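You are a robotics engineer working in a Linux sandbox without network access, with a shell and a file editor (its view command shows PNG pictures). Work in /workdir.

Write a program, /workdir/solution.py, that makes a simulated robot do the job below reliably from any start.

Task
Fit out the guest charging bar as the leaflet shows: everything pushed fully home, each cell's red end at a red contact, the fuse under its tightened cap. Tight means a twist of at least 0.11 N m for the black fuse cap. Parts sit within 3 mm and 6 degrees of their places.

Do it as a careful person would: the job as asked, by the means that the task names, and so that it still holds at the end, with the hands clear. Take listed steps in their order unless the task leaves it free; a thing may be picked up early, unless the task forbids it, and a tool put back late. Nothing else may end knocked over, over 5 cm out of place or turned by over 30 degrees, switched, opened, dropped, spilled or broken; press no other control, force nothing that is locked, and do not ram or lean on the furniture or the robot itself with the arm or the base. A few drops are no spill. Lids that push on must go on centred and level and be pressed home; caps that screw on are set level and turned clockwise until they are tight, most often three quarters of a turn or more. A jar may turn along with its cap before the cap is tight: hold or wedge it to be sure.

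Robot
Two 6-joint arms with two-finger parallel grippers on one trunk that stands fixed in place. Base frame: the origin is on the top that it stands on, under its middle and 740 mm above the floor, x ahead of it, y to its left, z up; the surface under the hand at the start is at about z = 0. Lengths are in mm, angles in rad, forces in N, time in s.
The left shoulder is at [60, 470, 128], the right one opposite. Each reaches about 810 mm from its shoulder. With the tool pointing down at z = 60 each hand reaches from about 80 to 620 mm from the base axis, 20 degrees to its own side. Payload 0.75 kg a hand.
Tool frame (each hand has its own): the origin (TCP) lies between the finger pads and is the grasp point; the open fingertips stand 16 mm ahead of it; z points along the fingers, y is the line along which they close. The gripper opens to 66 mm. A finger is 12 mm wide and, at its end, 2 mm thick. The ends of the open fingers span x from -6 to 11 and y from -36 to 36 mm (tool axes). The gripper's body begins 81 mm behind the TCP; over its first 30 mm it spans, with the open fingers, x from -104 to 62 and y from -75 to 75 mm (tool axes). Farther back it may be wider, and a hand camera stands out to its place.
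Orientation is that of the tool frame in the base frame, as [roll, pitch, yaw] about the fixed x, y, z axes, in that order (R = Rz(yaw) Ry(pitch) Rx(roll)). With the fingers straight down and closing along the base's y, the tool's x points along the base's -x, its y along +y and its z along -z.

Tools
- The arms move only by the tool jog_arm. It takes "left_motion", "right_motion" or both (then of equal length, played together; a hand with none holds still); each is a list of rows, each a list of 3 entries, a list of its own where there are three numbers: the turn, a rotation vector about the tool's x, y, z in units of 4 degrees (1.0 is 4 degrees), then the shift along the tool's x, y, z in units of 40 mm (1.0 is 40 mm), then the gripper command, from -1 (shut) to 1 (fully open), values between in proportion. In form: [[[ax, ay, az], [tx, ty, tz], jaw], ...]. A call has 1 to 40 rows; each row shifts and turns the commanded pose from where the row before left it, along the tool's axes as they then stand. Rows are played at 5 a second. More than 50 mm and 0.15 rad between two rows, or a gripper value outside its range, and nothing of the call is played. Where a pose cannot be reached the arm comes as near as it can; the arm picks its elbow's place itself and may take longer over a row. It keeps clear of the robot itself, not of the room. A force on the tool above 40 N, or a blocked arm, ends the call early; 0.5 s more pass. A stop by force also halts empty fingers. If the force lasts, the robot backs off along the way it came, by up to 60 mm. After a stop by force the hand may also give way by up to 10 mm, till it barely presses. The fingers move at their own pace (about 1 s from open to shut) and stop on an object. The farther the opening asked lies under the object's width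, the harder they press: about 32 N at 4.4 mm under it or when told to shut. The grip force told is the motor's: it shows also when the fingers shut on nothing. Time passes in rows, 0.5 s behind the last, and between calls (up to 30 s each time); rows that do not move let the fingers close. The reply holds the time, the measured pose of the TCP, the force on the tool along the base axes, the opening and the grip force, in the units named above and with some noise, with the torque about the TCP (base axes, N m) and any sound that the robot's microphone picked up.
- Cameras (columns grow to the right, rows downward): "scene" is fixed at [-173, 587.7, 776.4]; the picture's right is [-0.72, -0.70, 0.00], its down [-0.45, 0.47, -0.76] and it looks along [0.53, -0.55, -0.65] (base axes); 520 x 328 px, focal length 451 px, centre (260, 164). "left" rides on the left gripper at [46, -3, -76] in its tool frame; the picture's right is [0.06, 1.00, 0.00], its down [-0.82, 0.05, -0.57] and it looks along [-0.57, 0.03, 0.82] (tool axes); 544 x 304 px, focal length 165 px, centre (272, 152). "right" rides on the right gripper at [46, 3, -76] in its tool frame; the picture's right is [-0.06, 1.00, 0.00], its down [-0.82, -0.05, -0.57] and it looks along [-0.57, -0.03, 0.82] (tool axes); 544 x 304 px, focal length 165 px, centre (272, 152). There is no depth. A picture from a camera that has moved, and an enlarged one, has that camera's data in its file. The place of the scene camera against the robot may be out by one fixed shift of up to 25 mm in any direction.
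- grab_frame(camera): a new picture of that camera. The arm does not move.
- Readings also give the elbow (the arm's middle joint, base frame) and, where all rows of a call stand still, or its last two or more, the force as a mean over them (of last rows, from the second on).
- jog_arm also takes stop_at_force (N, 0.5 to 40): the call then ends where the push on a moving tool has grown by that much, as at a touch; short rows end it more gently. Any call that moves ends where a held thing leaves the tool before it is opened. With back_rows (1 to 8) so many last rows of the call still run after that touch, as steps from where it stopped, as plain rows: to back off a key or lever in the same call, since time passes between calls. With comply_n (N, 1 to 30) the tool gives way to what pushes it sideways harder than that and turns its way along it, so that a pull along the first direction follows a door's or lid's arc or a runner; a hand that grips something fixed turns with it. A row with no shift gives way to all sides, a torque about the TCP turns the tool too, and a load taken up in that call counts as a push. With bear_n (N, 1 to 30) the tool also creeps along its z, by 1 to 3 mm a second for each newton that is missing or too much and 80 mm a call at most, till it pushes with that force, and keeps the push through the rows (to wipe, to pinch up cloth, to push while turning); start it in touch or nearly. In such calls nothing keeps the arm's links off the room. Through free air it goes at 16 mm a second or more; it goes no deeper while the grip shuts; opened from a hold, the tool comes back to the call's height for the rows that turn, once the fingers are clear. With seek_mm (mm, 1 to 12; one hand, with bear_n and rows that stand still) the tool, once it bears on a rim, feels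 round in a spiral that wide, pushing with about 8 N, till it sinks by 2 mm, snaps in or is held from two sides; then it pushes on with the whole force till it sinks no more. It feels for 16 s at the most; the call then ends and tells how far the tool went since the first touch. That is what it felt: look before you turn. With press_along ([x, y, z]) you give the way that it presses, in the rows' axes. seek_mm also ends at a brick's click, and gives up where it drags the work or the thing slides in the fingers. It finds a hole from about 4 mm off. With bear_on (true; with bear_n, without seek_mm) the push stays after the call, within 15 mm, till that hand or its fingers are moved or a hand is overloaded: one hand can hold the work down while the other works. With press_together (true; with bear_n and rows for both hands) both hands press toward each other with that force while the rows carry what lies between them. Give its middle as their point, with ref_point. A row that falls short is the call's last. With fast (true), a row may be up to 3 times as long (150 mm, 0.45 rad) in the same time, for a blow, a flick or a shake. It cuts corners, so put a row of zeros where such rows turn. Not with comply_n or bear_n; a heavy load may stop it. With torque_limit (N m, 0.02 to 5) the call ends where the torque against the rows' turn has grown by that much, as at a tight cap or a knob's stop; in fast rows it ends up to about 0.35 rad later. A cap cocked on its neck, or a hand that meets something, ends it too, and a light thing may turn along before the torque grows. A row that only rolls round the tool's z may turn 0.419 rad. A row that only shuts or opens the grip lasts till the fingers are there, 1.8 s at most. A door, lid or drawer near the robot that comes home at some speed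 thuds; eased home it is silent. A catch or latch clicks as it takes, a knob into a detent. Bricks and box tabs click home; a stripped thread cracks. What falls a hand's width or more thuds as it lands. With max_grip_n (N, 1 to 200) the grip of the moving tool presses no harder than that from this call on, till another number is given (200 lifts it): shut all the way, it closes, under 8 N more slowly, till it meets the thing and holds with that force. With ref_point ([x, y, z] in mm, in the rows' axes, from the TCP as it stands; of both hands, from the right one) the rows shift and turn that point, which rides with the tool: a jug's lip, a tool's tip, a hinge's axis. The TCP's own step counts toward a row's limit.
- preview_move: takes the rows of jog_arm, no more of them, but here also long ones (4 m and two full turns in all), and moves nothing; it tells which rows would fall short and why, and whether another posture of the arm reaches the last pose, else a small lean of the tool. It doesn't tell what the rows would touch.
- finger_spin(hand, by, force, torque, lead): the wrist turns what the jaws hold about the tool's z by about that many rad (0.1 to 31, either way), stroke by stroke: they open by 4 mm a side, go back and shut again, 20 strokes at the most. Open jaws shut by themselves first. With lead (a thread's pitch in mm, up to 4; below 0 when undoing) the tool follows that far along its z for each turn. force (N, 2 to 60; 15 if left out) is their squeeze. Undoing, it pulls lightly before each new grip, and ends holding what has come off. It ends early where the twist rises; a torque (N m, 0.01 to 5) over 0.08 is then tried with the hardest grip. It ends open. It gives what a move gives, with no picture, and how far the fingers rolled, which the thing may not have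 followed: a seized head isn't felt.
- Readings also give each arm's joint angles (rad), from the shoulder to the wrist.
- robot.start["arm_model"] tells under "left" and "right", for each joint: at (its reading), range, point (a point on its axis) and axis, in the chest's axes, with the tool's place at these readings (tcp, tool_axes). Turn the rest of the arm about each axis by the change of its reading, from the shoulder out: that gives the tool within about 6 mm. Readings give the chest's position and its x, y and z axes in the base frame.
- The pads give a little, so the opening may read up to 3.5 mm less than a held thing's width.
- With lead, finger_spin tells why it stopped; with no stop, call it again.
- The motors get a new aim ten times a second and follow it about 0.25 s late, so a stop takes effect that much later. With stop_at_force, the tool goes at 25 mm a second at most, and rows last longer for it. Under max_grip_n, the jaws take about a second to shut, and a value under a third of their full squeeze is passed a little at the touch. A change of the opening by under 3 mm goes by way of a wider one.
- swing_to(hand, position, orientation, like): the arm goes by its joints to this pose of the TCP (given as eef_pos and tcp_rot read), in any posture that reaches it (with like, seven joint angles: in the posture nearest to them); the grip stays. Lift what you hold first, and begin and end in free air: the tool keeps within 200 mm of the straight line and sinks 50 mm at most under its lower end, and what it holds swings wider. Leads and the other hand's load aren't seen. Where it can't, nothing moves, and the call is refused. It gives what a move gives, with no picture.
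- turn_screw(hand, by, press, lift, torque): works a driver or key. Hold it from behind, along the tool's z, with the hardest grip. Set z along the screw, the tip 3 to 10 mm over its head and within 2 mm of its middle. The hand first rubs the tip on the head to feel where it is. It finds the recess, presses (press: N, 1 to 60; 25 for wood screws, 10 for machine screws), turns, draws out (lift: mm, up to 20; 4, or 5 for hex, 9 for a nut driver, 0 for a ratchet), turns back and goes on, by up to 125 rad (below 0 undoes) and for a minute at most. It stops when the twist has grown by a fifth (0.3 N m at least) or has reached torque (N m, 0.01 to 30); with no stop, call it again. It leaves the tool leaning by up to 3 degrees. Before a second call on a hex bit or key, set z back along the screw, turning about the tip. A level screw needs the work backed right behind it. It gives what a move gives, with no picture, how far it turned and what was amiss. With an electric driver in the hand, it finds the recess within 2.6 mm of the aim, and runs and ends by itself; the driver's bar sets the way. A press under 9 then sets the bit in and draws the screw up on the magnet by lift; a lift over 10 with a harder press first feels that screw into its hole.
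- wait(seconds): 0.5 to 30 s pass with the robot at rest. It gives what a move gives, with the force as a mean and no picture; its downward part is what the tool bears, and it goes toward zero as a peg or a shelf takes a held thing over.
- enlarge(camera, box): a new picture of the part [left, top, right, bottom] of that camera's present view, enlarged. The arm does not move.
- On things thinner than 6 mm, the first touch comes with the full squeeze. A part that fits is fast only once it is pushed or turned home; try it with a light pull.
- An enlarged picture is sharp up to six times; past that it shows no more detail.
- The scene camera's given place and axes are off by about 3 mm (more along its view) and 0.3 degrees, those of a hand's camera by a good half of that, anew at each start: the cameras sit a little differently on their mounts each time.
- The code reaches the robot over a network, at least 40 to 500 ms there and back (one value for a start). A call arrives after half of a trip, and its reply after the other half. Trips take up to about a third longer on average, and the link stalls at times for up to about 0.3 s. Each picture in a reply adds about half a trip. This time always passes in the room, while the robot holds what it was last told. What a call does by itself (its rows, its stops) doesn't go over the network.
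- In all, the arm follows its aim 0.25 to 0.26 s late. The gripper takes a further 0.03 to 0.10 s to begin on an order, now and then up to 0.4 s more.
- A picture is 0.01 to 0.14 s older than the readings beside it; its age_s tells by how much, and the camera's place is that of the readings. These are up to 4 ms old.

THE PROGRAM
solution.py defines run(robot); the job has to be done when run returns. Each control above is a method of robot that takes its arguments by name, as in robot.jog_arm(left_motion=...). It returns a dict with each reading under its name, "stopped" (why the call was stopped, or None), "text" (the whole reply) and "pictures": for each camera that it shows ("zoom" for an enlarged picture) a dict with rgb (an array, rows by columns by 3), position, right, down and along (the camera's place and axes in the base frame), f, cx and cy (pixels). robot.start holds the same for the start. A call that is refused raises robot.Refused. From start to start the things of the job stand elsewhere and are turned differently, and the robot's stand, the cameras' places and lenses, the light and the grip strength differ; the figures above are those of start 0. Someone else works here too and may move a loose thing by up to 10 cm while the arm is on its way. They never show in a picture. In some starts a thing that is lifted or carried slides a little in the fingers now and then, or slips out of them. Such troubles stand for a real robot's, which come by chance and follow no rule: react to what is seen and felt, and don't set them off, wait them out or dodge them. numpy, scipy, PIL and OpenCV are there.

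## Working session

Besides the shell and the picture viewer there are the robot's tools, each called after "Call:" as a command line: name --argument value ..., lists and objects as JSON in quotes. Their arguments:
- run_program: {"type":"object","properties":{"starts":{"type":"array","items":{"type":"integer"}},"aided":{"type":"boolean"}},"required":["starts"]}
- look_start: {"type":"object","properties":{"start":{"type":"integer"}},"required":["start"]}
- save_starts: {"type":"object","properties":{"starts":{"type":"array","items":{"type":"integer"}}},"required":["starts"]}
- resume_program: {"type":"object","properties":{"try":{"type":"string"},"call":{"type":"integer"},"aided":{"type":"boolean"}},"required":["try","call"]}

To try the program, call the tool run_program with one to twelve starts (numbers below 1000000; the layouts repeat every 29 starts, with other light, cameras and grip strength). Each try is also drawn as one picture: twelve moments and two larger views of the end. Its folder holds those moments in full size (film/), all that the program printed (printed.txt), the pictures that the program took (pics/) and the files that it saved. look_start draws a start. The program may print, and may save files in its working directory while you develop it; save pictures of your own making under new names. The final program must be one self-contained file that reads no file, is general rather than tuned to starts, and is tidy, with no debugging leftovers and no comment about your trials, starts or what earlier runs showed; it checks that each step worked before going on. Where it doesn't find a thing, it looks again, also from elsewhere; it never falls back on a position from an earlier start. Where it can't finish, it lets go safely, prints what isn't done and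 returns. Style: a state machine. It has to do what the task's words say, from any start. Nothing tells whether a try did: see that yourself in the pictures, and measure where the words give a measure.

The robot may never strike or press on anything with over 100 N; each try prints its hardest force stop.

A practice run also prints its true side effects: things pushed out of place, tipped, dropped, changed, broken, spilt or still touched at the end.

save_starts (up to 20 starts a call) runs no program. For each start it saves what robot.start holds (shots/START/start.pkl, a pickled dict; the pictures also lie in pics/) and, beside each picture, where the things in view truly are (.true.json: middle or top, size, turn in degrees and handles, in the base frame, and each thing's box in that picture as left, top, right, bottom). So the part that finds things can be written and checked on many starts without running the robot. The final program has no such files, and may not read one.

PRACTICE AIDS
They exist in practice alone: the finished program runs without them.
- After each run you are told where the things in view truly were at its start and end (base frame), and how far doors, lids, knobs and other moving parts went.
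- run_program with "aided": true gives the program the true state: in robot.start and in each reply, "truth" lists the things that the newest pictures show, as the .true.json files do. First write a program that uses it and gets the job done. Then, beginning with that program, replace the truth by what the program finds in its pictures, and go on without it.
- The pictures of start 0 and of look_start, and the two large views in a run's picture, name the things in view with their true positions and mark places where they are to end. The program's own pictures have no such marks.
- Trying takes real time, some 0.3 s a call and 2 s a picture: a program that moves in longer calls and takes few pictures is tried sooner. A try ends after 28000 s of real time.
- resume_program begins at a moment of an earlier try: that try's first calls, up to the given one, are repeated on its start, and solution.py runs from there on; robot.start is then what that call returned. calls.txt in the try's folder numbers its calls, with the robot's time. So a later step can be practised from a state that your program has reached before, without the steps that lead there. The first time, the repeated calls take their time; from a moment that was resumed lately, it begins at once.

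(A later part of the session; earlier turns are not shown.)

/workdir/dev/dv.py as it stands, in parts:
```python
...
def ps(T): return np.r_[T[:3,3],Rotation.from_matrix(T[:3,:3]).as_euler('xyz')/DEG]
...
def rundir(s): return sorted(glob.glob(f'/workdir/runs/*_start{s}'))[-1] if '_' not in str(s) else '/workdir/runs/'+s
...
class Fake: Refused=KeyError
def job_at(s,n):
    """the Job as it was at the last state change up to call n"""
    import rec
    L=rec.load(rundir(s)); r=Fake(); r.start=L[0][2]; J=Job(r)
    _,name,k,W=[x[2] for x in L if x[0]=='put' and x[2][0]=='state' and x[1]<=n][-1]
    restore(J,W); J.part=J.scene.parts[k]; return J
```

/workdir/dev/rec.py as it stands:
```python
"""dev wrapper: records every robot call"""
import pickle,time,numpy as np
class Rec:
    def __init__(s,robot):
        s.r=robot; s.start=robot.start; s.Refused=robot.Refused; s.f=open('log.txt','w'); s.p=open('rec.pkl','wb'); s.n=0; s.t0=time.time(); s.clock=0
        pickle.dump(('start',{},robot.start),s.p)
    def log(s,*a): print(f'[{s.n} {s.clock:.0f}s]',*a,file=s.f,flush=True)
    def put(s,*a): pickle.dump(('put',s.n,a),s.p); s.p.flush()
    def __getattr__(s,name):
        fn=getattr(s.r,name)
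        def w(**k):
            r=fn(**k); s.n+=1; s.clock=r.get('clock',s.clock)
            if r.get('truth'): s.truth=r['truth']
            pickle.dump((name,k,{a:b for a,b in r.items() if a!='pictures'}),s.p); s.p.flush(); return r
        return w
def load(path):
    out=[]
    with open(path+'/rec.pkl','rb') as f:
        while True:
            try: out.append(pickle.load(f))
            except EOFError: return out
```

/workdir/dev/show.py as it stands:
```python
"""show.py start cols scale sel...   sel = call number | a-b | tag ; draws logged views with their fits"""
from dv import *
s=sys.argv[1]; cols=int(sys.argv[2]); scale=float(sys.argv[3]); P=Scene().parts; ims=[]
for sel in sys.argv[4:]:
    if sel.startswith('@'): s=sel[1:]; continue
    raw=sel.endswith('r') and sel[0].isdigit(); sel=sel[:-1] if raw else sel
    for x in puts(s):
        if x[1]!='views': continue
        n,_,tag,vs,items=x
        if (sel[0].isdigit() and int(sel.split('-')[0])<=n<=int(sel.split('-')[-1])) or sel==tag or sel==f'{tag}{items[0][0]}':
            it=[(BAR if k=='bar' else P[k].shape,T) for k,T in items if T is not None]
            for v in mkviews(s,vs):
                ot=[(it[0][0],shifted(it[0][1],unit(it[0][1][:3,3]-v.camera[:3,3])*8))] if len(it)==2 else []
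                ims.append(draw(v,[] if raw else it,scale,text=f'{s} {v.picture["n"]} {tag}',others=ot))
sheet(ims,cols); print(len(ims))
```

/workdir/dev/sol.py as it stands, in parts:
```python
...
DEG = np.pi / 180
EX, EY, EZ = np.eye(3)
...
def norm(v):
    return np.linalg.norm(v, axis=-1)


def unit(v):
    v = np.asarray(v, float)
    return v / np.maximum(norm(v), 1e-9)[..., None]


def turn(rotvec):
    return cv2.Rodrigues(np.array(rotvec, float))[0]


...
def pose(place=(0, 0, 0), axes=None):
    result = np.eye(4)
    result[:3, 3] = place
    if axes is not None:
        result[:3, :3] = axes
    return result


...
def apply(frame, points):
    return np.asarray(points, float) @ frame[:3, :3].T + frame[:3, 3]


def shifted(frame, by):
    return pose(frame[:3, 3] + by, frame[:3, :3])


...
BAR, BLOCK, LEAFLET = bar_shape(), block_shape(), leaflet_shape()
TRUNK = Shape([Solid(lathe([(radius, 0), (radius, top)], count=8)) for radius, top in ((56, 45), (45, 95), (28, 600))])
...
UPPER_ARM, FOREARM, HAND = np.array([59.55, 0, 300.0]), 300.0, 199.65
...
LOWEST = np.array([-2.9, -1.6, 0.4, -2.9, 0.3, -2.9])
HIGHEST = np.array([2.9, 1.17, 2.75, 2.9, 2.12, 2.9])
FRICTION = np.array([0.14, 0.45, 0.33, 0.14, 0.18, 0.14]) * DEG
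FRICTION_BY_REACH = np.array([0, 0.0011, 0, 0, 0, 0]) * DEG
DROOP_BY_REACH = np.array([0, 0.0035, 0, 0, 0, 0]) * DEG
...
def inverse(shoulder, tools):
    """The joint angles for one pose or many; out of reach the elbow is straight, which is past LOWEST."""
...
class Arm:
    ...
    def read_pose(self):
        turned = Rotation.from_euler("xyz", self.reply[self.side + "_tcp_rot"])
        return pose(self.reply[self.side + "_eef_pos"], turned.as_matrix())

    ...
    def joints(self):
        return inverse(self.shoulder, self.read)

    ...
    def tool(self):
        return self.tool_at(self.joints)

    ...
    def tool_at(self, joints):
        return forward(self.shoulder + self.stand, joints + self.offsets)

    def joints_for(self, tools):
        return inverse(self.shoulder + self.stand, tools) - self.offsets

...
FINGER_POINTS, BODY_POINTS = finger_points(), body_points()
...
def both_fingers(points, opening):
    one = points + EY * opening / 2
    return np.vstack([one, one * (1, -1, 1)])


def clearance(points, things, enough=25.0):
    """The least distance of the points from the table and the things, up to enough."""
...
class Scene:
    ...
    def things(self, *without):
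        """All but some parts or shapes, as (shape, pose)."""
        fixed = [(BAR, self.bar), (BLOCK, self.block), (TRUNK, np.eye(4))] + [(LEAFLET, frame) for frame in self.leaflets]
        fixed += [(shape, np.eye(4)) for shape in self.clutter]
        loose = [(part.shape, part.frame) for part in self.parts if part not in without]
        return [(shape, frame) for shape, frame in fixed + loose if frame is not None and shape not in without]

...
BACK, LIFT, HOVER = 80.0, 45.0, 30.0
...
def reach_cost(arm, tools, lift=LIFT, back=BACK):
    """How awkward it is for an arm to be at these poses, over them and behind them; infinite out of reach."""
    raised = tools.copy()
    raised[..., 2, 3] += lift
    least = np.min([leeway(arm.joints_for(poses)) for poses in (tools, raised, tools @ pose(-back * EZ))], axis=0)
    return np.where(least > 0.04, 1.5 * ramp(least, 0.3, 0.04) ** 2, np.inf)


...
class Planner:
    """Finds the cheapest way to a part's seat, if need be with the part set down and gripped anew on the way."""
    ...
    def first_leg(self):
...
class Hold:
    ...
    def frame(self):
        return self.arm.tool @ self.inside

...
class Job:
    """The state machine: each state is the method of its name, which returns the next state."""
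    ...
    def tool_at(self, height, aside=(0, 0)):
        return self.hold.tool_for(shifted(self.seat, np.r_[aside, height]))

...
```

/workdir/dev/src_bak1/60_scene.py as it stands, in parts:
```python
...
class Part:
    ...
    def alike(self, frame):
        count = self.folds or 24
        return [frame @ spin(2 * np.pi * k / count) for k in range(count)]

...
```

```bash
cd /workdir/dev; cat > t_tmp.py <<'E'
from dv import *
J=job_at(24,479); sc=J.scene; p=sc.parts[11]
P=Planner(p,sc,J.rig.arms); t=time.time(); leg=P.first_leg(); print(leg,time.time()-t,len(P.frames))
names={BAR:'bar',BLOCK:'block',LEAFLET:'leaf',TRUNK:'trunk',**{q.shape:q.name[:5] for q in sc.parts}}
th=sc.things(p)
def worst(P): return min([(round(float(P[:,2].min()),1),'table')]+[(round(clearance(P+0,[t],30),1) if clearance(P,[t],30)<P[:,2].min() else 99,names.get(t[0],'clut')) for t in th])
for place in (0,1):
    c=P.costs[place].min(0); print('place',place,(c<np.inf).sum())
    for k in np.argsort(c)[:40]:
        if c[k]<np.inf: g=p.grips[k]; print('   ',k,P.alike[k],g.width,round(g.tilt/DEG),g.tool[:3,1].round(2),P.costs[place][:,k].round(2))
for c in sc.clutter: print(c.low,c.high)
for k,g in enumerate(p.grips):
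    if g.width==28 and abs(g.tool[1,1])>.99 and 40<abs(g.tilt/DEG)<85:
        T=p.frame@g.tool
        print(round(g.tilt/DEG),[float(reach_cost(a,T[None])[0]) for a in J.rig.arms],worst(apply(T,np.vstack([BODY_POINTS,BODY_POINTS[::3]-BACK*EZ]))),worst(apply(T,both_fingers(FINGER_POINTS,34))))
E
python3 t_tmp.py | cut -c1-150; python3 show.py 24 2 1 479
```

```text
Leg(arm=<sol.Arm object at 0x7f959ab0d010>, grip=Grip(tool=array([[-0.  , -0.5 ,  0.87, -9.53],
       [-0.  ,  0.87,  0.5 , -5.5 ],
       [-1.  , -0.  , -0.  , 38.25],
       [ 0.  ,  0.  ,  0.  ,  1.  ]]), width=28, cost=0.8, seats=False), goal=array([[ -0.  ,  -0.28,  -0.96, 139.09],
       [  0.26,  -0.93,   0.27,  74.55],
       [ -0.97,  -0.25,   0.08,  11.23],
       [  0.  ,   0.  ,   0.  ,   1.  ]]), seats=False) 0.4618866443634033 74
place 0 20
    286 3 28 90 [-0.5   0.87 -0.  ] [0.47  inf]
    296 186 28 -80 [ 0.5  -0.87  0.  ] [0.48  inf]
    285 11 28 80 [-0.5   0.87  0.  ] [0.48  inf]
    287 19 28 100 [-0.5   0.87  0.  ] [0.66  inf]
    297 170 28 -70 [ 0.5  -0.87  0.  ] [0.77  inf]
    284 26 28 70 [-0.5   0.87  0.  ] [0.83  inf]
    41 16 12 100 [0. 1. 0.] [0.96 0.96]
    243 201 28 -90 [-0. -1.  0.] [1.2 1.2]
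    298 154 28 -60 [ 0.5  -0.87  0.  ] [1.24  inf]
    283 41 28 60 [-0.5   0.87  0.  ] [1.42  inf]
    235 18 28 100 [0. 1. 0.] [1.64 1.64]
    368 116 59.0 -180 [0. 0. 1.] [1.72 1.69]
    369 98 59.0 -180 [ 0.  0. -1.] [1.71  inf]
    366 117 59.0 -180 [0. 0. 1.] [2.13 1.74]
    371 96 59.0 -180 [ 0.  0. -1.] [1.75  inf]
    236 33 28 110 [ 0.  1. -0.] [2.01 2.01]
    299 139 28 -50 [ 0.5  -0.87 -0.  ] [2.02  inf]
    370 114 59.0 -180 [0. 0. 1.] [2.18  inf]
    282 55 28 50 [-0.5   0.87  0.  ] [2.38  inf]
    367 99 59.0 -180 [ 0.  0. -1.] [ 3. inf]
place 1 139
    304 81 28 20 [ 0.5  -0.87  0.  ] [0.59  inf]
    150 84 28 20 [-0.87 -0.5   0.  ] [0.59  inf]
    354 83 28 20 [ 0.87 -0.5   0.  ] [0.59  inf]
    125 84 28 20 [0.87 0.5  0.  ] [0.59  inf]
    255 74 28 30 [-0. -1. -0.] [0.59  inf]
    200 82 28 20 [-0.5  -0.87  0.  ] [0.59  inf]
    151 78 28 30 [-0.87 -0.5   0.  ] [0.59  inf]
    305 75 28 30 [ 0.5  -0.87  0.  ] [0.59  inf]
    201 76 28 30 [-0.5  -0.87 -0.  ] [0.59  inf]
    126 78 28 30 [0.87 0.5  0.  ] [0.59  inf]
    355 77 28 30 [ 0.87 -0.5  -0.  ] [0.59  inf]
    100 85 28 20 [-1.  0.  0.] [0.59  inf]
    73 85 28 20 [1. 0. 0.] [0.59  inf]
    101 79 28 30 [-1.  0.  0.] [0.59  inf]
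    254 80 28 20 [-0. -1. -0.] [0.59  inf]
    175 82 28 20 [0.5  0.87 0.  ] [0.59  inf]
    74 79 28 30 [1. 0. 0.] [0.59  inf]
    176 76 28 30 [ 0.5   0.87 -0.  ] [0.59 0.59]
    253 86 28 10 [-0. -1.  0.] [0.73  inf]
    202 70 28 40 [-0.5  -0.87  0.  ] [0.73  inf]
    99 87 28 10 [-1.  0.  0.] [0.73  inf]
    72 87 28 10 [1. 0. 0.] [0.73  inf]
    356 71 28 40 [ 0.87 -0.5   0.  ] [0.73  inf]
    127 72 28 40 [ 0.87  0.5  -0.  ] [0.73 0.73]
    152 72 28 40 [-0.87 -0.5  -0.  ] [0.73  inf]
    256 68 28 40 [-0. -1.  0.] [0.73  inf]
    75 73 28 40 [1. 0. 0.] [0.73  inf]
    102 73 28 40 [-1.  0.  0.] [0.73  inf]
    329 83 28 20 [-0.87  0.5   0.  ] [0.77  inf]
    330 77 28 30 [-0.87  0.5  -0.  ] [0.87  inf]
    226 86 28 10 [0. 1. 0.] [ 1. inf]
    328 103 28 0 [-0.87  0.5   0.  ] [ 1. inf]
    71 105 28 0 [1. 0. 0.] [ 1. inf]
    353 103 28 0 [ 0.87 -0.5   0.  ] [ 1. inf]
    252 100 28 0 [-0. -1.  0.] [ 1. inf]
    149 104 28 0 [-0.87 -0.5   0.  ] [ 1. inf]
    174 102 28 0 [0.5  0.87 0.  ] [ 1. inf]
    199 102 28 0 [-0.5  -0.87  0.  ] [ 1. inf]
    124 104 28 0 [0.87 0.5  0.  ] [ 1. inf]
    98 105 28 0 [-1.  0.  0.] [ 1. inf]
[ 194.18 -512.72    0.  ] [ 281.1  -422.93   34.  ]
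[ 324.17 -514.07    0.  ] [ 412.89 -420.21   34.  ]
[ 327.44 -511.94    0.  ] [ 418.21 -420.26   34.  ]
[226.8  273.91   0.  ] [295.63 353.67  34.  ]
[228.04 280.6    0.  ] [337.63 415.31  34.  ]
[342.99 462.08   0.  ] [404.06 552.18  34.  ]
[227.79 280.99   0.  ] [337.23 412.16  34.  ]
[226.43 272.09   0.  ] [312.24 350.06  34.  ]
-80 [inf, inf] (-295.5, 'table') (-75.0, 'table')
-70 [inf, inf] (-284.3, 'table') (-75.0, 'table')
-60 [inf, inf] (-263.9, 'table') (-72.5, 'table')
-50 [inf, inf] (-235.1, 'table') (-67.7, 'table')
50 [0.0, 0.007971100279660805] (-22.4, 'trunk') (3.8, 'table')
60 [0.0, 0.0] (-19.5, 'trunk') (4.2, 'table')
70 [0.0, 0.0] (-21.9, 'trunk') (4.8, 'table')
80 [0.0, 0.0] (-16.2, 'trunk') (5.6, 'table')
-80 [0.0, 0.0] (-10.6, 'trunk') (5.6, 'table')
-70 [0.0, 0.0] (-16.8, 'trunk') (4.8, 'table')
-60 [0.0, 0.0] (-25.2, 'trunk') (4.2, 'table')
-50 [0.0, 0.00022631645949938684] (-19.2, 'trunk') (3.8, 'table')
50 [inf, inf] (-222.2, 'table') (-66.0, 'table')
60 [inf, inf] (-255.3, 'table') (-71.2, 'table')
70 [inf, inf] (-280.5, 'table') (-74.0, 'table')
80 [inf, inf] (-297.0, 'table') (-74.4, 'table')
2
```

```bash
cd /workdir; grep -n -B14 -A6 "no clear way" runs/021_start16/log.txt | cut -c1-200 | head -50; echo; grep -n -B14 -A12 "no clear way" runs/021_start22/log.txt | cut -c1-200
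```

```text
381-[368 655s] == LOCATE blue flat-pin charger cpu 77
382-[372 662s] located [520.8 100.6 15.8 0. -49.5 179.5] [0.68 0.67 0.67] 1.00 moved [ 2.2 -1.4 -0.1 1.2 0. 0.1]
383-[372 662s] == PLAN blue flat-pin charger cpu 82
384-[372 662s] leg left w 28 tilt -60.00 tool [528.4 100.5 35.5 180. -10.5 -0.5] goal [181.9 76.5 14. -30. -90. 0. ] False
385-[372 662s] == APPROACH blue flat-pin charger cpu 82
386-[376 679s] near [-0.7 1.8 -2.5 -0. -0.1 0.7] 0.70 0.76 182.92 0.94
387-[378 681s] near [-0.1 -0.2 -0.1 -0.1 0.3 -0. ] 0.71 0.75 183.32 0.93
388-[378 681s] == GRIP blue flat-pin charger cpu 82
389-[379 683s] miss 18 [-1.15 0.2 -0.62] [1.8, -0.6, 3.9]
390-[382 687s] miss 0 [0.54 0.03 2.48] [19.4, -16.6, -1.0]
391-[383 689s] opening 27.60 of 28 miss [ 0.41 -0.03 2.36] 6.00
392-[384 690s] opening 26.80 of 28 miss [ 0.31 -0.03 2.16] 31.70
393-[384 690s] == CARRY blue flat-pin charger cpu 82
394-[385 692s] == SET_DOWN blue flat-pin charger cpu 82
395:[385 692s] SETBACK there is no clear way
396-[385 692s] == RECOVER blue flat-pin charger cpu 82
397-[388 697s] == CHOOSE blue flat-pin charger cpu 82
398-[388 697s] == LOCATE blue flat-pin charger cpu 82
399-[392 701s] located [ 550.3 109.7 52.9 79.8 53.5 -100.3] [0. 0.17 0. ] 1.00 moved [ 30.8 6.3 -23.5 -14.9 -128. 41.9]
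400-[392 701s] == SEARCH blue flat-pin charger cpu 85
401-[396 709s] searched [519.2 105.1 15.7 -0. 50.5 0.4] 0.67 0.70
--
405-[396 709s] == LOCATE blue flat-pin charger cpu 87
406-[400 718s] located [520.3 106.1 15.6 0.3 51. -0.4] [0.64 0.64 0.64] 1.00 moved [ 1. 1.1 -0.1 0.2 0.5 -1.1]
407-[400 718s] == PLAN blue flat-pin charger cpu 90
408-[400 718s] leg left w 28 tilt -60.00 tool [ 528.4 106. 35.1 -179.8 -9. -0.7] goal [ 181.9 76.5 14. -150. 90. 0. ] False
409-[400 718s] == APPROACH blue flat-pin charger cpu 91
410-[403 726s] near [-0.4 -1.6 -2.4 -0.3 -0.3 0.7] 0.67 0.73 180.35 0.94
411-[405 728s] near [ 0.1 -0.2 -0.1 -0. 0.1 0. ] 0.69 0.73 181.73 0.93
412-[405 728s] == GRIP blue flat-pin charger cpu 91
413-[407 731s] miss 18 [ 1.1 -1.05 0.39] [-10.6, 9.3, -0.1]
414-[408 733s] miss 0 [0.4 0.32 0.19] [-8.9, 6.4, 1.5]
415-[409 735s] opening 27.20 of 28 miss [-1.58 0.42 2.03] 8.50
416-[410 736s] opening 26.80 of 28 miss [-1.58 0.42 2.03] 31.00
417-[410 736s] == CARRY blue flat-pin charger cpu 91
418-[411 738s] == SET_DOWN blue flat-pin charger cpu 91
419:[411 738s] SETBACK there is no clear way
420-[411 738s] == RECOVER blue flat-pin charger cpu 91
421-[414 743s] == CHOOSE blue flat-pin charger cpu 91
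422-[414 743s] == LOCATE blue flat-pin charger cpu 91
423-[418 747s] located [ 547.3 111.6 50.3 76.6 55.3 -102.7] [0. 0.19 0. ] 1.00 moved [ 27.3 8.3 -32.3 -13.1 -128. 40.9]
424-[418 747s] == SEARCH blue flat-pin charger cpu 93
425-[422 755s] searched [519.6 105.2 15.5 1.1 51.8 0.6] 0.65 0.49

331-[343 739s] == CHOOSE red travel adaptor cpu 89
332-[343 739s] == LOCATE black USB charger cpu 89
333-[347 748s] located [509.5 143.9 13.9 -47.2 0.3 -90.5] [0.69 0.69 0.69] 1.00 moved [-0.7 -2.2 0.3 -0.4 -0.3 0.4]
334-[347 748s] == PLAN black USB charger cpu 93
335-[347 748s] leg left w 38 tilt -50.00 tool [ 522.5 143.6 38.7 -179.7 -2.8 -0.6] goal [280.1 155.3 40. 0. 0. -89.8] True
336-[347 748s] == APPROACH black USB charger cpu 93
337-[351 764s] near [ 0.4 0.8 -1.4 0. 0.4 0.5] 0.72 0.79 224.49 1.00
338-[353 766s] near [-0.6 -0.2 -0.2 0. 0.2 -0. ] 0.73 0.80 220.36 1.00
339-[353 766s] == GRIP black USB charger cpu 93
340-[355 770s] miss 18 [-0.49 -0.38 0.3 ] [16.1, -10.9, -0.1]
341-[356 772s] miss 0 [ 0.13 -0.1 -0.65] [5.3, -3.7, 5.3]
342-[357 774s] opening 37.40 of 38 miss [-0.12 -0.14 0.54] 8.20
343-[358 776s] opening 37.10 of 38 miss [-0.12 -0.14 0.64] 31.20
344-[358 776s] == CARRY black USB charger cpu 93
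345:[359 778s] SETBACK there is no clear way
346-[359 778s] == RECOVER black USB charger cpu 93
347-[362 784s] == CHOOSE black USB charger cpu 93
348-[362 784s] == LOCATE black USB charger cpu 93
349-[366 788s] located [548.4 154.2 67. 90. 0. -90.3] [0.06 0.22 0. ] 1.00 moved [ 39.6 8.7 -10.9 -0.3 -138.2 -0.5]
350-[366 788s] == SEARCH black USB charger cpu 96
351-[370 798s] searched [510.7 150. 13. -51.2 2.1 -89. ] 0.72 0.70
352-[370 798s] SETBACK it was not where it had been
353-[370 798s] == RECOVER black USB charger cpu 99
354-[370 798s] == CHOOSE black USB charger cpu 99
355-[370 798s] == LOCATE black USB charger cpu 99
356-[374 809s] located [510.9 149.5 13.3 49.8 -1.5 89.7] [0.7 0.71 0.71] 1.00 moved [ 0.2 -0.4 0.2 -0.5 -1.4 -1.4]
357-[374 809s] == PLAN black USB charger cpu 103
```

```bash
cd /workdir/dev; cat > t_tmp.py <<'E'
from dv import *
for s,n,k in ((16,385,9),(22,359,7)):
    J=job_at(s,n); sc=J.scene; p=sc.parts[k]; a=J.rig.arms[0]
    names={BAR:'bar',BLOCK:'block',LEAFLET:'leaf',TRUNK:'trunk',**{q.shape:q.name[:5] for q in sc.parts}}
    th=sc.things(p)
    def worst(P): return min([(round(float(P[:,2].min()),1),'table')]+[(round(clearance(P+0,[t],30),1) if clearance(P,[t],30)<P[:,2].min() else 99,names.get(t[0],'clut')) for t in th])
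    print(ps(a.tool),a.joints,[ps(l) for l in sc.leaflets],ps(sc.block))
    tool=a.tool
    print(worst(apply(tool,BODY_POINTS)),worst(apply(tool,both_fingers(FINGER_POINTS,30))),worst(apply(p.frame,p.shape.hull)))
    inward = unit((a.shoulder - apply(tool, -HAND * EZ)) * (1, 1, 0))
    for height in (50, 110, 180, 250):
        trials = a.joints_for(np.array([shifted(tool, height * EZ + inward * pull) for pull in range(0, 300, 10)]))
        q=np.clip(trials[np.argmax(trials[:, 2] > min(a.joints[2], 0.6) - 0.01)], LOWEST, HIGHEST)
        T=a.tool_at(q); print(height,ps(T),q,worst(apply(T,BODY_POINTS)))
E
python3 t_tmp.py | cut -c1-250; python3 show.py 16 2 1 372 @22 347
```

```text
[ 527.97  103.41   73.4  -179.92  -10.21    0.8 ] [-0.68  0.86  0.72  0.05  1.46  2.46] [array([637.89,  -5.9 ,   0.09,  -0.09,   0.02,   0.43]), array([ 636.66, -587.3 ,    0.11,   -0.02,    0.02,    0.34]), array([628.56, 632.99,   0.01,   0.01,   
(30, 'bar') (26.4, 'teal ') (-2.6, 'table')
50 [ 520.35  109.88  123.4  -179.92  -10.21    0.8 ] [-0.68  0.81  0.66  0.05  1.58  2.48] (30, 'bar')
110 [ 505.11  122.83  183.4  -179.92  -10.21    0.8 ] [-0.68  0.73  0.6   0.05  1.71  2.49] (30, 'bar')
180 [ 474.62  148.72  253.4  -179.92  -10.21    0.8 ] [-0.68  0.59  0.62  0.05  1.84  2.51] (30, 'bar')
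250 [ 428.89  187.56  323.4  -179.92  -10.21    0.8 ] [-0.68  0.39  0.69  0.06  1.96  2.52] (30, 'bar')
[ 521.89  145.63   76.3  -179.6    -1.38    0.26] [-0.63  0.83  0.77  0.05  1.52  2.58] [array([630.5 ,  40.89,   1.3 ,   0.09,   0.05,   0.18]), array([ 627.75, -538.88,    0.06,   -0.01,    0.01,    0.53]), array([622.17, 681.56,   0.05,  -0.  ,   
(30, 'bar') (30, 'bar') (-1.1, 'table')
50 [ 513.75  151.44  126.3  -179.6    -1.38    0.26] [-0.63  0.78  0.71  0.05  1.64  2.59] (30, 'bar')
110 [ 497.46  163.05  186.3  -179.6    -1.38    0.26] [-0.63  0.7   0.64  0.05  1.78  2.59] (30, 'bar')
180 [ 464.9   186.28  256.3  -179.6    -1.38    0.26] [-0.63  0.57  0.64  0.06  1.92  2.59] (30, 'bar')
250 [ 416.06  221.13  326.3  -179.6    -1.38    0.26] [-0.63  0.38  0.7   0.06  2.05  2.6 ] (30, 'bar')
4
```

View /tmp/m.jpg

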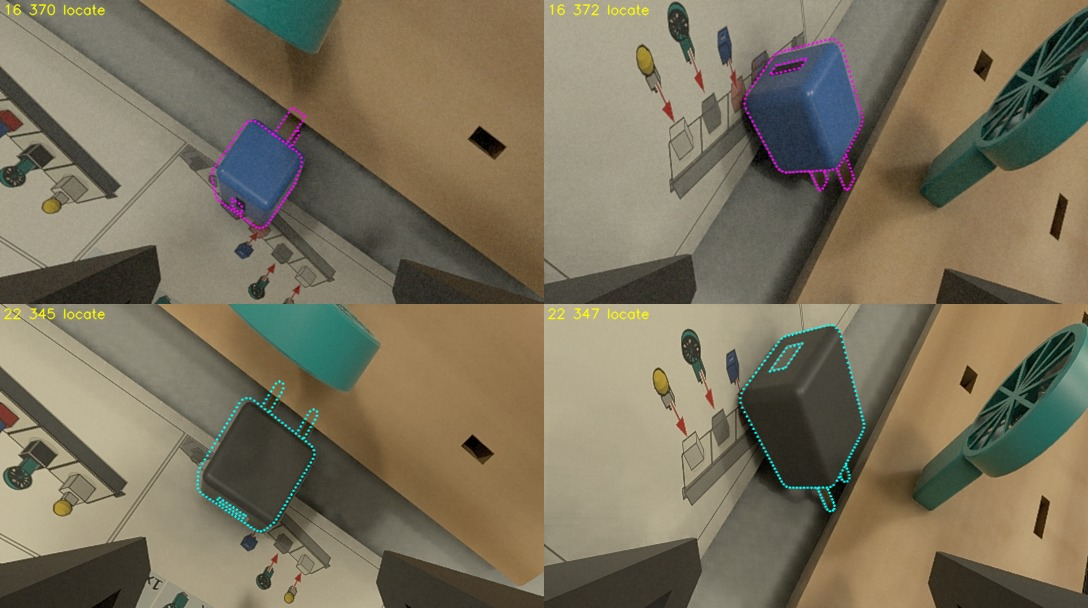

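```bash
cd /workdir; for s in 22 23 17; do echo "--- $s"; grep -B11 "met something" runs/021_start$s/log.txt | grep -v "==" | cut -c1-170; done; echo --- 24; grep -m1 -B11 "met something" runs/021_start24/log.txt | grep -v "==" | cut -c1-170; echo --- 15;  grep -m1 -B12 "did not close" runs/021_start15/log.txt | grep -v "==" | cut -c1-170
```

```text
--- 22
[138 342s] located [343.7 -57.8 13.7 49.6 0.5 -90.2] [0.64 0.64 0.64] 1.00 moved [ 0.8 1.3 -0.7 3. 3.4 -0. ]
[138 342s] leg right w 26 tilt 70.00 tool [ 335.4 -57.9 35.6 -179.5 20.4 0. ] goal [ 280.9 -108.7 40. 0. 0. 90.2] True
[141 356s] near [ 0.1 -1.6 -0.6 -0.2 1.5 -0. ] 0.66 0.68 134.25 1.00
[143 359s] near [-0.1 0. 0.1 -0.1 0. 0.1] 0.67 0.74 118.35 1.00
[144 361s] miss 18 [ 0.52 -0.25 -0.04] [16.6, 16.2, -0.3]
[147 366s] miss 0 [-0.04 -0.95 -4.01] [-13.0, -15.3, -0.8]
[147 366s] SETBACK the fingers met something
--
[219 509s] located [439.3 -86.4 34.9 90. 31.9 -0.1] [0.6 0.59 0.6 ] 1.00 moved [-0.2 -1.2 -0.1 0. 0. -0.1]
[219 509s] leg right w 14.40 tilt 90.00 tool [ 439.7 -89.1 46.9 -178.1 -0. 89.9] goal [ 293.1 -20.7 73.2 90. 30. -179.8] True
[223 524s] near [1.8 1.9 0.3 0.6 0.3 0.1] 0.61 0.64 141.03 0.86
[225 526s] near [-0.4 0.3 -0. 0.1 0.5 0. ] 0.61 0.63 138.47 0.84
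[228 532s] miss 18 [ 0.93 -1.17 0.57] [9.6, 10.1, 1.2]
[231 536s] miss 0 [1.24 0.68 4.51] [1.5, 1.5, -6.4]
[231 536s] SETBACK the fingers met something
--
[269 604s] located [ 479.4 -84.7 35.1 90. 4.2 -180. ] [0.73 0.71 0.72] 1.00 moved [ 0.6 0.1 0.6 0. 0. -0.1]
[269 604s] leg right w 14.40 tilt 90.00 tool [ 478.5 -82. 47.1 -175.8 0. -90. ] goal [ 268.1 -20.7 73.2 90. 0. -179.8] True
[272 614s] near [-1. -1.2 0.1 0. 0.2 0.1] 0.66 0.54 140.48 0.86
[274 617s] near [-0.1 -0.2 -0. -0.4 -0.6 -0. ] 0.62 0.52 140.10 0.87
[276 621s] miss 18 [-0.4 -0.1 1.51] [18.7, 17.3, 0.8]
[279 626s] miss 0 [1.18 0.46 3.4 ] [11.3, 11.2, -1.9]
[279 626s] SETBACK the fingers met something
--- 23
[166 410s] located [ 296.4 -185. 13.6 -48.5 -1.6 91.5] [0.68 0.68 0.68] 1.00 moved [ 0.8 -0.2 -0.1 1.2 -0.4 -0.7]
[166 410s] leg right w 26 tilt -50.00 tool [ 289.4 -185.8 35.4 178.4 -1.5 -178.5] goal [ 231.3 -208.2 40. 0. 0. -90. ] True
[169 421s] near [-0.5 0.4 -0.6 -1.1 -0.7 1.4] 0.65 0.61 140.92 1.00
[171 424s] near [ 0.3 -0.4 -0.2 -0.1 0.5 -0.1] 0.62 0.58 123.12 1.00
[172 427s] miss 18 [-0.43 -0.12 -0.51] [0.9, 3.4, 5.1]
[175 432s] miss 0 [-0.83 -1.14 -6.76] [-7.5, -12.5, 34.4]
[175 432s] SETBACK the fingers met something
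--- 17
[371 793s] located [526.7 243.1 13. 90. 0. 15.3] [0.77 0.77 0.77] 1.00 moved [ 0.2 -1.4 -0. -0. 0. -0.3]
[371 793s] leg left w 38 tilt -110.00 tool [533.1 220. 21.5 180. -20. -74.7] goal [182.7 255.2 13. 90. 0. -60. ] False
[374 802s] near [ 0.3 0.7 0. -0.1 -0. 0.1] 0.78 0.80 184.88 1.00
[376 804s] near [ 0. -0.2 -0.1 0. -0.1 0.1] 0.78 0.77 180.57 1.00
[379 810s] miss 18 [0.97 0.34 0.59] [-8.4, 2.8, -3.1]
[382 815s] miss 0 [-3.05 1. -2.62] [13.5, -5.9, -2.1]
[382 815s] SETBACK the fingers met something
--- 24
[281 536s] located [350.2 2.4 23.6 -0. 0.1 89.8] [0.64 0.64 0.64] 1.00 moved [ 0.7 1.2 0.9 0. -0. 0.1]
[281 536s] leg left w 38 tilt -0.00 tool [ 352.9 2.4 48.6 -179.9 0. 179.8] goal [231.4 -30.5 40. 0. 0. 89.8] True
[285 551s] near [-0.6 -1.8 -3.3 -0.6 0.1 -0.2] 0.67 0.70 215.88 0.95
[287 553s] near [-0.1 -0.2 0.7 0.2 1.1 -0. ] 0.66 0.69 215.00 0.91
[289 556s] miss 18 [ 0.11 -0.43 0.64] [-11.6, 18.0, -1.5]
[292 561s] miss 0 [ 1.1 -1.29 4.47] [7.5, -13.2, -2.4]
[292 561s] SETBACK the fingers met something
--- 15
[240 440s] located [ 436.6 -156.6 35.7 90. 18.6 173.1] [0.66 0.67 0.67] 0.97 moved [-1.7 0.6 -0.4 -0. 0. 0. ]
[240 440s] leg right w 14.40 tilt 90.00 tool [ 436.1 -153.8 47.7 -176.4 -0. -96.9] goal [ 263.9 -73.1 73.2 90. 15. -179.9] True
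[243 447s] near [ 0.8 -0.4 0.4 -0.6 0.1 -0. ] 0.66 0.60 140.27 0.81
[245 449s] near [ 0.2 0.2 -0.5 0.2 0.3 -0.1] 0.63 0.53 139.90 0.88
[246 451s] miss 18 [ 0.09 0.1 -0.17] [1.9, 2.4, 4.2]
[249 454s] miss 0 [-0.35 -0.88 -1.68] [-6.9, -5.8, 0.9]
[250 456s] opening 20.70 of 14.40 miss [-0.14 -2.36 -1.57] 5.60
[251 458s] SETBACK the fingers did not close on it as planned
```

```bash
cd /workdir/dev; cat > tr.py <<'E'
"""tr.py start side a b : tool trace over calls"""
from dv import *
import rec
def trace(s,side,a,b):
    J=job_at(s,a); arm=J.rig.arms[side=='right']; L=[x for x in rec.load(rundir(s)) if x[0]!='put']
    for n in range(a,b+1):
        name,k,r=L[n]
        if side+'_eef_pos' not in r: print(n,name); continue
        arm.reply=r; arm.read=arm.read_pose(); rows=k.get(side+'_motion',[])
        T=np.eye(4)
        for w in rows: T=T@pose(np.array(w[1])*40,turn(np.array(w[0])*4*DEG))
        print(n,name,len(rows),'cmd',(arm.read[:3,:3]@T[:3,3]).round(1),'tool',ps(arm.tool).round(1),'q',(arm.joints/DEG).round(2),'F',r[side+'_force'],r[side+'_gripper_width'])
if __name__=='__main__':
    A=sys.argv[1:]
    while A: print('--',A[:4]); trace(A[0],A[1],int(A[2]),int(A[3])); A=A[4:]
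E
python3 tr.py 22 right 224 231 22 right 273 279 24 left 286 292 22 right 142 147 23 right 170 175 17 left 375 382 15 right 244 250
```

```text
-- ['22', 'right', '224', '231']
224 jog_arm 6 cmd [ -0.2   2.7 -47. ] tool [ 442.9  -81.7   87.4 -177.2   -1.8   91.3] q [ 43.8   42.93  50.7    4.    87.49 132.54] F [4.4, 3.6, 5.8] 30.9
225 enlarge
226 jog_arm 5 cmd [ 4.4 -3.  -0.7] tool [ 444.5  -82.1   74.4 -177.9   -1.8   90.4] q [ 43.82  42.93  53.17   3.55  84.46 133.4 ] F [11.0, 11.3, 3.0] 30.9
227 jog_arm 4 cmd [ -2.2  -4.1 -19.9] tool [ 443.9  -85.5   66.5 -177.9   -0.9   89.9] q [ 43.83  43.04  54.46   2.94  83.7  133.95] F [-1.7, -0.5, 2.2] 30.9
228 jog_arm 3 cmd [-1.8 -0.6 13.3] tool [ 441.3  -86.3   64.5 -177.2   -1.    90.3] q [ 43.78  42.93  55.08   3.46  83.68 133.41] F [9.6, 10.1, 1.2] 30.9
229 jog_arm 5 cmd [ -2.6  -1.1 -37.3] tool [ 441.4  -87.6   43.  -177.2   -0.4   90.2] q [ 43.84  44.06  57.16   3.02  80.9  133.5 ] F [3.9, 3.6, 5.0] 30.9
230 jog_arm 3 cmd [ 1.8  1.1 22.9] tool [ 440.8  -88.1   41.1 -177.    -0.2   89.9] q [ 43.81  44.16  57.35   3.12  80.84 133.8 ] F [8.4, 7.9, -3.3] 30.9
231 jog_arm 3 cmd [1.5 2.7 5.7] tool [ 440.2  -87.7   42.6 -176.8   -0.4   90.2] q [ 43.83  44.06  57.25   3.27  81.05 133.51] F [1.5, 1.5, -6.4] 30.9
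-- ['22', 'right', '273', '279']
273 jog_arm 7 cmd [  3.4  -1.7 -46.6] tool [ 477.9  -81.8   90.1 -175.9    0.7  -90. ] q [ 43.28  46.22  44.15  -1.53  86.54 -46.29] F [3.5, 4.0, 5.3] 29.9
274 enlarge
275 jog_arm 6 cmd [ -0.5   1.9 -21.2] tool [ 478.1  -82.    65.8 -175.     0.2  -89.9] q [ 43.61  46.25  48.78  -2.58  81.59 -45.77] F [5.6, 4.7, 4.6] 29.9
276 jog_arm 3 cmd [-1.3 -0.6 20.1] tool [ 476.2  -83.2   63.5 -175.3   -0.3  -89.9] q [ 43.72  46.23  49.22  -2.76  81.72 -45.66] F [18.7, 17.3, 0.8] 29.9
277 jog_arm 5 cmd [  2.1  -3.4 -38.4] tool [ 478.2  -82.6   48.3 -175.    -0.7  -89.8] q [ 43.78  47.4   49.98  -3.27  79.88 -45.55] F [4.2, 3.8, 4.9] 29.9
278 jog_arm 3 cmd [ 0.6  1.7 20.3] tool [ 476.5  -82.8   44.  -175.6   -0.4  -89.8] q [ 43.66  47.42  50.73  -2.61  79.35 -45.73] F [18.4, 18.2, -0.5] 29.9
279 jog_arm 3 cmd [-0.3 -0.6  1. ] tool [ 476.1  -83.8   43.7 -175.6   -0.6  -89.8] q [ 43.66  47.27  51.07  -2.74  79.28 -45.66] F [11.3, 11.2, -1.9] 29.9
-- ['24', 'left', '286', '292']
286 jog_arm 7 cmd [ -2.1  -2.8 -50.3] tool [ 354.2    0.7   86.9 -179.     0.2  179.7] q [-56.43  43.21  49.48  -3.58  87.24 -57.6 ] F [0.7, -0.7, 4.3] 54.0
287 enlarge
288 jog_arm 5 cmd [  1.7   1.6 -21.4] tool [ 354.5    2.2   65.3 -179.3   -0.8  179.5] q [-56.06  44.28  51.64  -4.31  84.84 -56.89] F [1.7, -2.9, 5.4] 54.0
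289 jog_arm 3 cmd [-2.2 -3.5  2.3] tool [ 353.     1.1   63.2 -179.6   -1.3  179.5] q [-56.16  44.81  51.06  -4.57  85.32 -56.98] F [-11.6, 18.0, -1.5] 54.0
290 jog_arm 5 cmd [ -0.3   1.4 -21.2] tool [ 353.7   -0.6   46.1 -179.4   -1.2  179.8] q [-56.17  45.78  52.55  -4.64  82.66 -57.18] F [2.1, -1.2, 4.7] 54.0
291 jog_arm 3 cmd [ 0.7 -0.9 18.6] tool [ 352.3   -0.1   43.7 -179.6   -1.4  179.6] q [-56.27  45.81  52.96  -4.62  82.48 -57.08] F [11.4, -18.6, 0.2] 54.0
292 jog_arm 3 cmd [1.7 2.  0.1] tool [ 351.6    1.8   41.4 -179.9   -1.5  179.5] q [-56.24  45.76  53.51  -4.58  82.38 -57.02] F [7.5, -13.2, -2.4] 54.0
-- ['22', 'right', '142', '147']
142 jog_arm 7 cmd [-16.6  -0.7 -45.3] tool [ 348.8  -58.    69.3 -179.9   21.6    0.7] q [  48.28   44.21   54.44   16.84   96.19 -132.51] F [2.6, 2.5, 3.8] 41.8
143 enlarge
144 jog_arm 5 cmd [-4.8  0.5 -0. ] tool [342.3 -59.   52.  179.9  22.2   0.2] q [  48.59   44.12   58.12   17.23   93.08 -132.75] F [16.6, 16.2, -0.3] 41.8
145 jog_arm 5 cmd [ -6.5  -0.3 -16.9] tool [ 335.   -59.7   35.8 -179.6   21.7    0. ] q [  49.1    43.19   62.92   17.42   88.48 -133.22] F [15.6, 16.3, -1.7] 41.8
146 jog_arm 3 cmd [  2.5  -2.4 -13. ] tool [ 335.6  -59.9   37.  -179.7   21.6   -0.2] q [  49.07   43.1    62.82   17.32   88.6  -132.93] F [-12.0, -13.8, -1.3] 41.8
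147 jog_arm 3 cmd [-0.3  2.   0.5] tool [ 336.   -58.5   39.3 -179.5   21.7   -0. ] q [  49.09   43.2    62.19   17.47   89.03 -132.97] F [-13.0, -15.3, -0.8] 41.8
-- ['23', 'right', '170', '175']
170 jog_arm 5 cmd [ -2.7  -0.1 -50.1] tool [ 288.7 -183.    72.5  179.3   -0.6 -176.6] q [ 49.48   8.24 110.53   4.29  61.73  45.97] F [2.0, 1.5, 5.4] 42.0
171 enlarge
172 jog_arm 5 cmd [  1.6  -2.8 -19.3] tool [ 289.9 -185.3   53.2  179.9   -1.2 -177. ] q [ 49.09  10.4  111.76   4.36  59.16  45.85] F [0.9, 3.4, 5.1] 42.0
173 jog_arm 5 cmd [ -0.3  -0.2 -18.3] tool [ 289.8 -184.6   41.5  179.    -1.2 -176.8] q [ 48.86  11.32 113.08   5.09  56.25  44.96] F [0.4, -1.1, 23.0] 40.9
174 jog_arm 3 cmd [-1.3 -0.2 -5.5] tool [ 289.9 -184.5   41.4  178.8   -0.9 -176.8] q [ 48.91  11.17 113.31   4.99  55.84  45.04] F [-0.1, -4.4, 32.1] 40.6
175 jog_arm 3 cmd [ 0.5  0.6 -4.1] tool [ 289.9 -184.5   41.4  178.8   -0.9 -176.8] q [ 48.91  11.17 113.31   4.99  55.84  45.04] F [-7.5, -12.5, 34.4] 40.6
-- ['17', 'left', '375', '382']
375 jog_arm 5 cmd [  2.  -14.9 -44.3] tool [528.2 228.4  60.9 179.6 -20.4 -74.1] q [ -21.59   30.57   80.44  -19.41   59.47 -117.33] F [2.4, 0.9, 3.2] 47.9
376 enlarge
377 jog_arm 5 cmd [  2.9  -3.1 -21.1] tool [ 530.4  224.4   37.9 -179.9  -20.4  -74.7] q [ -22.04   32.77   81.33  -19.77   56.08 -116.14] F [2.1, 0.1, 4.3] 47.9
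378 jog_arm 3 cmd [3.4 2.9 2.6] tool [530.1 226.2  36.7 179.7 -20.2 -74.4] q [ -21.85   32.91   81.28  -19.74   56.43 -116.23] F [-11.7, 4.3, 0.3] 47.9
379 jog_arm 3 cmd [ 1.2 -1.5  7.8] tool [531.  226.2  37.7 179.7 -20.1 -74.5] q [ -21.84   33.03   80.83  -19.57   56.83 -116.31] F [-8.4, 2.8, -3.1] 47.9
380 jog_arm 5 cmd [  1.   -7.6 -23.2] tool [ 535.8  220.    24.7 -179.6  -20.3  -74.4] q [ -22.39   34.95   80.18  -19.66   54.76 -116.53] F [-8.9, 5.5, 3.5] 47.9
381 jog_arm 3 cmd [-4.1  1.8 -5.1] tool [ 536.6  219.4   24.1 -179.4  -20.4  -74.7] q [ -22.41   35.12   80.03  -19.74   54.62 -116.22] F [-3.2, 2.9, 6.6] 47.9
382 jog_arm 3 cmd [ 2.1  0.4 17.7] tool [ 536.4  219.6   24.  -179.5  -20.4  -74.3] q [ -22.44   35.05   80.16  -19.65   54.51 -116.66] F [13.5, -5.9, -2.1] 47.5
-- ['15', 'right', '244', '250']
244 jog_arm 6 cmd [  2.3  -1.2 -47.8] tool [ 436.  -152.9   85.3 -176.4   -0.7  -97. ] q [ 41.38  28.98  75.81  -2.64  72.48 -39.79] F [0.4, 0.8, 3.9] 30.0
245 enlarge
246 jog_arm 5 cmd [  1.4  -1.9 -19.5] tool [ 436.1 -153.9   65.7 -176.7   -0.2  -97. ] q [ 41.05  29.88  78.18  -2.09  68.99 -40.02] F [1.9, 2.4, 4.2] 30.0
247 jog_arm 5 cmd [  1.4  -0.5 -18.1] tool [ 438.7 -154.7   47.7 -176.5   -0.4  -97.1] q [ 40.87  31.4   79.23  -2.39  66.43 -39.95] F [2.6, 1.5, 5.8] 30.0
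248 jog_arm 3 cmd [-1.6  3.  10.2] tool [ 436.1 -154.4   47.6 -176.9   -0.7  -97. ] q [ 41.05  31.36  79.3   -2.26  66.89 -39.88] F [0.9, -1.2, -1.9] 30.0
249 jog_arm 3 cmd [ 4.2 -0.4 -3.8] tool [ 437.6 -153.1   49.3 -176.7   -0.4  -97. ] q [ 41.05  31.38  78.93  -2.24  66.87 -39.89] F [-6.9, -5.8, 0.9] 30.0
250 jog_arm 2 cmd [0. 0. 0.] tool [ 437.4 -151.6   49.1 -176.7   -0.1  -96.9] q [ 41.13  31.43  78.87  -2.08  66.71 -39.97] F [-0.1, 1.4, 4.3] 20.7
```

```bash
cd /workdir/dev; cat > t_lead3.py <<'E'
from dv import *
import rec
def data(d):
    L=rec.load(d); r=Fake(); r.start=L[0][2]; J=Job(r); out={'left':[],'right':[]}; st='CALIBRATE'; n=-1; part=0
    for x in L:
        if x[0]=='put':
            if x[2][0]=='state':
                st=x[2][1]; part=x[2][2]
                for a,w in zip(J.rig.arms,x[2][3]['arms']): a.commanded=w['commanded']
            continue
        n+=1
        if x[0]!='jog_arm': continue
        for a in J.rig.arms:
            rows=x[1].get(a.side+'_motion')
            if not rows: continue
            q0=a.joints; C=[inverse(a.shoulder,a.commanded)]
            for w in rows: a.commanded=a.commanded@pose(np.array(w[1])*40,turn(np.array(w[0])*4*DEG)); C.append(inverse(a.shoulder,a.commanded))
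            a.reply=x[2]; a.read=a.read_pose()
            if x[2]['stopped']: a.commanded=a.read; continue
            out[a.side].append(dict(n=n,st=st,part=part,q0=q0,q=a.joints,C=np.array(C),reach=norm(a.read[:2,3]-a.shoulder[:2]),F=np.array(x[2][a.side+'_force']),M=np.array(x[2][a.side+'_ft_torque']),sh=a.shoulder,op=a.opening))
    return out
if __name__=='__main__':
    A={}
    for d in sorted(glob.glob('/workdir/runs/021_*')):
        for side,v in data(d).items(): A[d[-2:]+side[0]]=v
    pickle.dump(A,open('/tmp/lead.pkl','wb'))
    for k,v in A.items():
        v=[x for x in v if x['st'] in('APPROACH','GRIP','LOCATE','CARRY','CHECK')]; s=k+f' {len(v):3d} '
        for j in range(6):
            R=[]
            for x in v:
                dq=(x['q']-x['q0'])[j]; dc=np.diff(x['C'][:,j]); dc=dc[np.abs(dc)>1e-5]
                if abs(dq)>0.3*DEG and len(dc) and np.all(np.sign(dc[-3:])==np.sign(dq)):
                    R.append((np.sign(dq),(x['C'][-1,j]-x['q'][j]+DROOP_BY_REACH[j]*(x['reach']-290)-np.sign(dq)*(FRICTION[j]+FRICTION_BY_REACH[j]*x['reach']))/DEG))
            R=np.array(R); p,m=R[R[:,0]>0,1],R[R[:,0]<0,1]
            s+=f'| {(np.median(p)+np.median(m))/2:5.2f} {(np.median(p)-np.median(m))/2:5.2f} {np.std(np.r_[p-p.mean(),m-m.mean()]):4.2f}'
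        print(s)
E
python3 t_lead3.py
```

```text
11l  72 | -0.14 -0.04 0.23|  0.04  0.07 0.24|  0.34 -0.09 0.35| -0.03 -0.10 0.39| -0.37 -0.10 0.27| -0.22  0.01 0.37
11r  75 | -0.25 -0.00 0.43| -0.18  0.10 0.42|  0.04  0.17 0.48| -0.23 -0.03 0.29| -0.16 -0.02 0.36|  0.47  0.15 0.65
14l  70 | -0.24 -0.06 0.21| -0.09  0.01 0.22|  0.25 -0.04 0.42|  0.08 -0.11 0.40| -0.15  0.00 0.29| -0.09  0.08 0.28
14r  89 | -0.06 -0.09 0.31|  0.05  0.14 0.28| -0.27  0.13 0.30| -0.02 -0.07 0.28|  0.06  0.14 0.22|  0.06 -0.01 0.42
15l  74 |  0.15  0.03 0.26| -0.11  0.26 0.37|  0.41 -0.05 0.48|  0.44 -0.12 0.24| -0.34 -0.01 0.34|  0.03 -0.05 0.32
15r  96 | -0.01  0.01 0.26|  0.02  0.03 0.27|  0.01  0.01 0.31| -0.04  0.03 0.32| -0.05  0.06 0.30|  0.31 -0.07 0.36
16l 111 | -0.02 -0.01 0.36|  0.15  0.22 0.39| -0.42  0.06 0.45|  0.44 -0.10 0.58|  0.22  0.07 0.39| -0.05 -0.02 0.69
16r  84 | -0.18  0.02 0.19| -0.03  0.05 0.44|  0.16  0.04 0.58| -0.12  0.08 0.31| -0.27  0.05 0.41|  0.50 -0.04 0.49
17l 111 | -0.18 -0.08 0.37| -0.54  0.09 0.40|  0.77 -0.29 0.91|  0.12 -0.01 0.58| -0.41 -0.26 0.82| -0.08  0.07 0.48
17r 118 |  0.08 -0.07 0.39|  0.26  0.03 0.45| -0.17  0.03 0.53| -0.21 -0.09 0.44|  0.11  0.01 0.38|  0.11  0.04 0.46
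18l  47 | -0.02  0.08 0.67|  0.31  0.17 0.25| -0.32  0.16 0.23|  0.48 -0.06 0.81|  0.03  0.02 0.37| -0.29 -0.02 0.82
18r 111 | -0.22  0.02 0.22| -0.06  0.10 0.23| -0.33  0.05 0.26|  0.13 -0.02 0.33|  0.03 -0.02 0.22|  0.07 -0.04 0.31
19l  75 | -0.32 -0.07 0.47|  0.18  0.34 0.30|  0.27  0.04 0.52|  0.42 -0.14 0.82| -0.42  0.02 0.31| -0.15 -0.13 0.59
19r 104 | -0.14 -0.05 0.24| -0.19  0.03 0.31|  0.12  0.06 0.51|  0.09  0.05 0.30| -0.18  0.01 0.31|  0.25  0.11 0.35
20l  97 | -0.18 -0.05 0.17| -0.14  0.07 0.34|  0.26  0.07 0.53| -0.12 -0.10 0.51| -0.17 -0.01 0.35|  0.11  0.04 0.29
20r  65 | -0.06 -0.02 0.38|  0.01  0.19 0.31|  0.25  0.10 0.52| -0.11  0.03 0.39| -0.14 -0.05 0.41|  0.41  0.03 0.56
21l  63 | -0.41  0.00 0.53|  0.49  0.03 0.29| -0.14  0.12 0.24|  0.51 -0.04 0.52| -0.14 -0.03 0.30| -0.42 -0.07 0.60
21r  88 | -0.05 -0.02 0.30| -0.16  0.11 0.39| -0.01  0.05 0.57| -0.31 -0.20 0.41| -0.18 -0.01 0.43|  0.30  0.00 0.40
22l  97 |  0.04  0.07 0.34| -0.15  0.09 0.68| -0.18  0.26 1.22|  0.06  0.04 0.46|  0.43  0.15 0.71| -0.26  0.00 0.54
22r 109 | -0.22 -0.00 0.51|  0.08  0.15 0.42|  0.19  0.07 0.59| -0.09  0.02 0.39|  0.11  0.08 0.50|  0.70  0.02 0.58
23l  72 | -0.18  0.01 0.53|  0.29  0.05 0.33| -0.03  0.03 0.48|  0.28  0.08 0.51| -0.13 -0.09 0.46| -0.27  0.04 0.71
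23r 111 | -0.11  0.00 0.23| -0.27  0.15 0.23| -0.11  0.14 0.25| -0.05 -0.06 0.26| -0.00  0.01 0.23|  0.10 -0.08 0.39
24l 145 | -0.04  0.02 0.36|  0.07  0.08 0.37|  0.10  0.15 0.45| -0.02 -0.05 0.84| -0.21  0.05 0.37|  0.20 -0.10 0.84
24r 113 | -0.36 -0.00 0.45| -0.25  0.03 0.35|  0.21 -0.03 0.45| -0.01 -0.05 0.37| -0.14  0.08 0.35|  0.29  0.11 0.46
```

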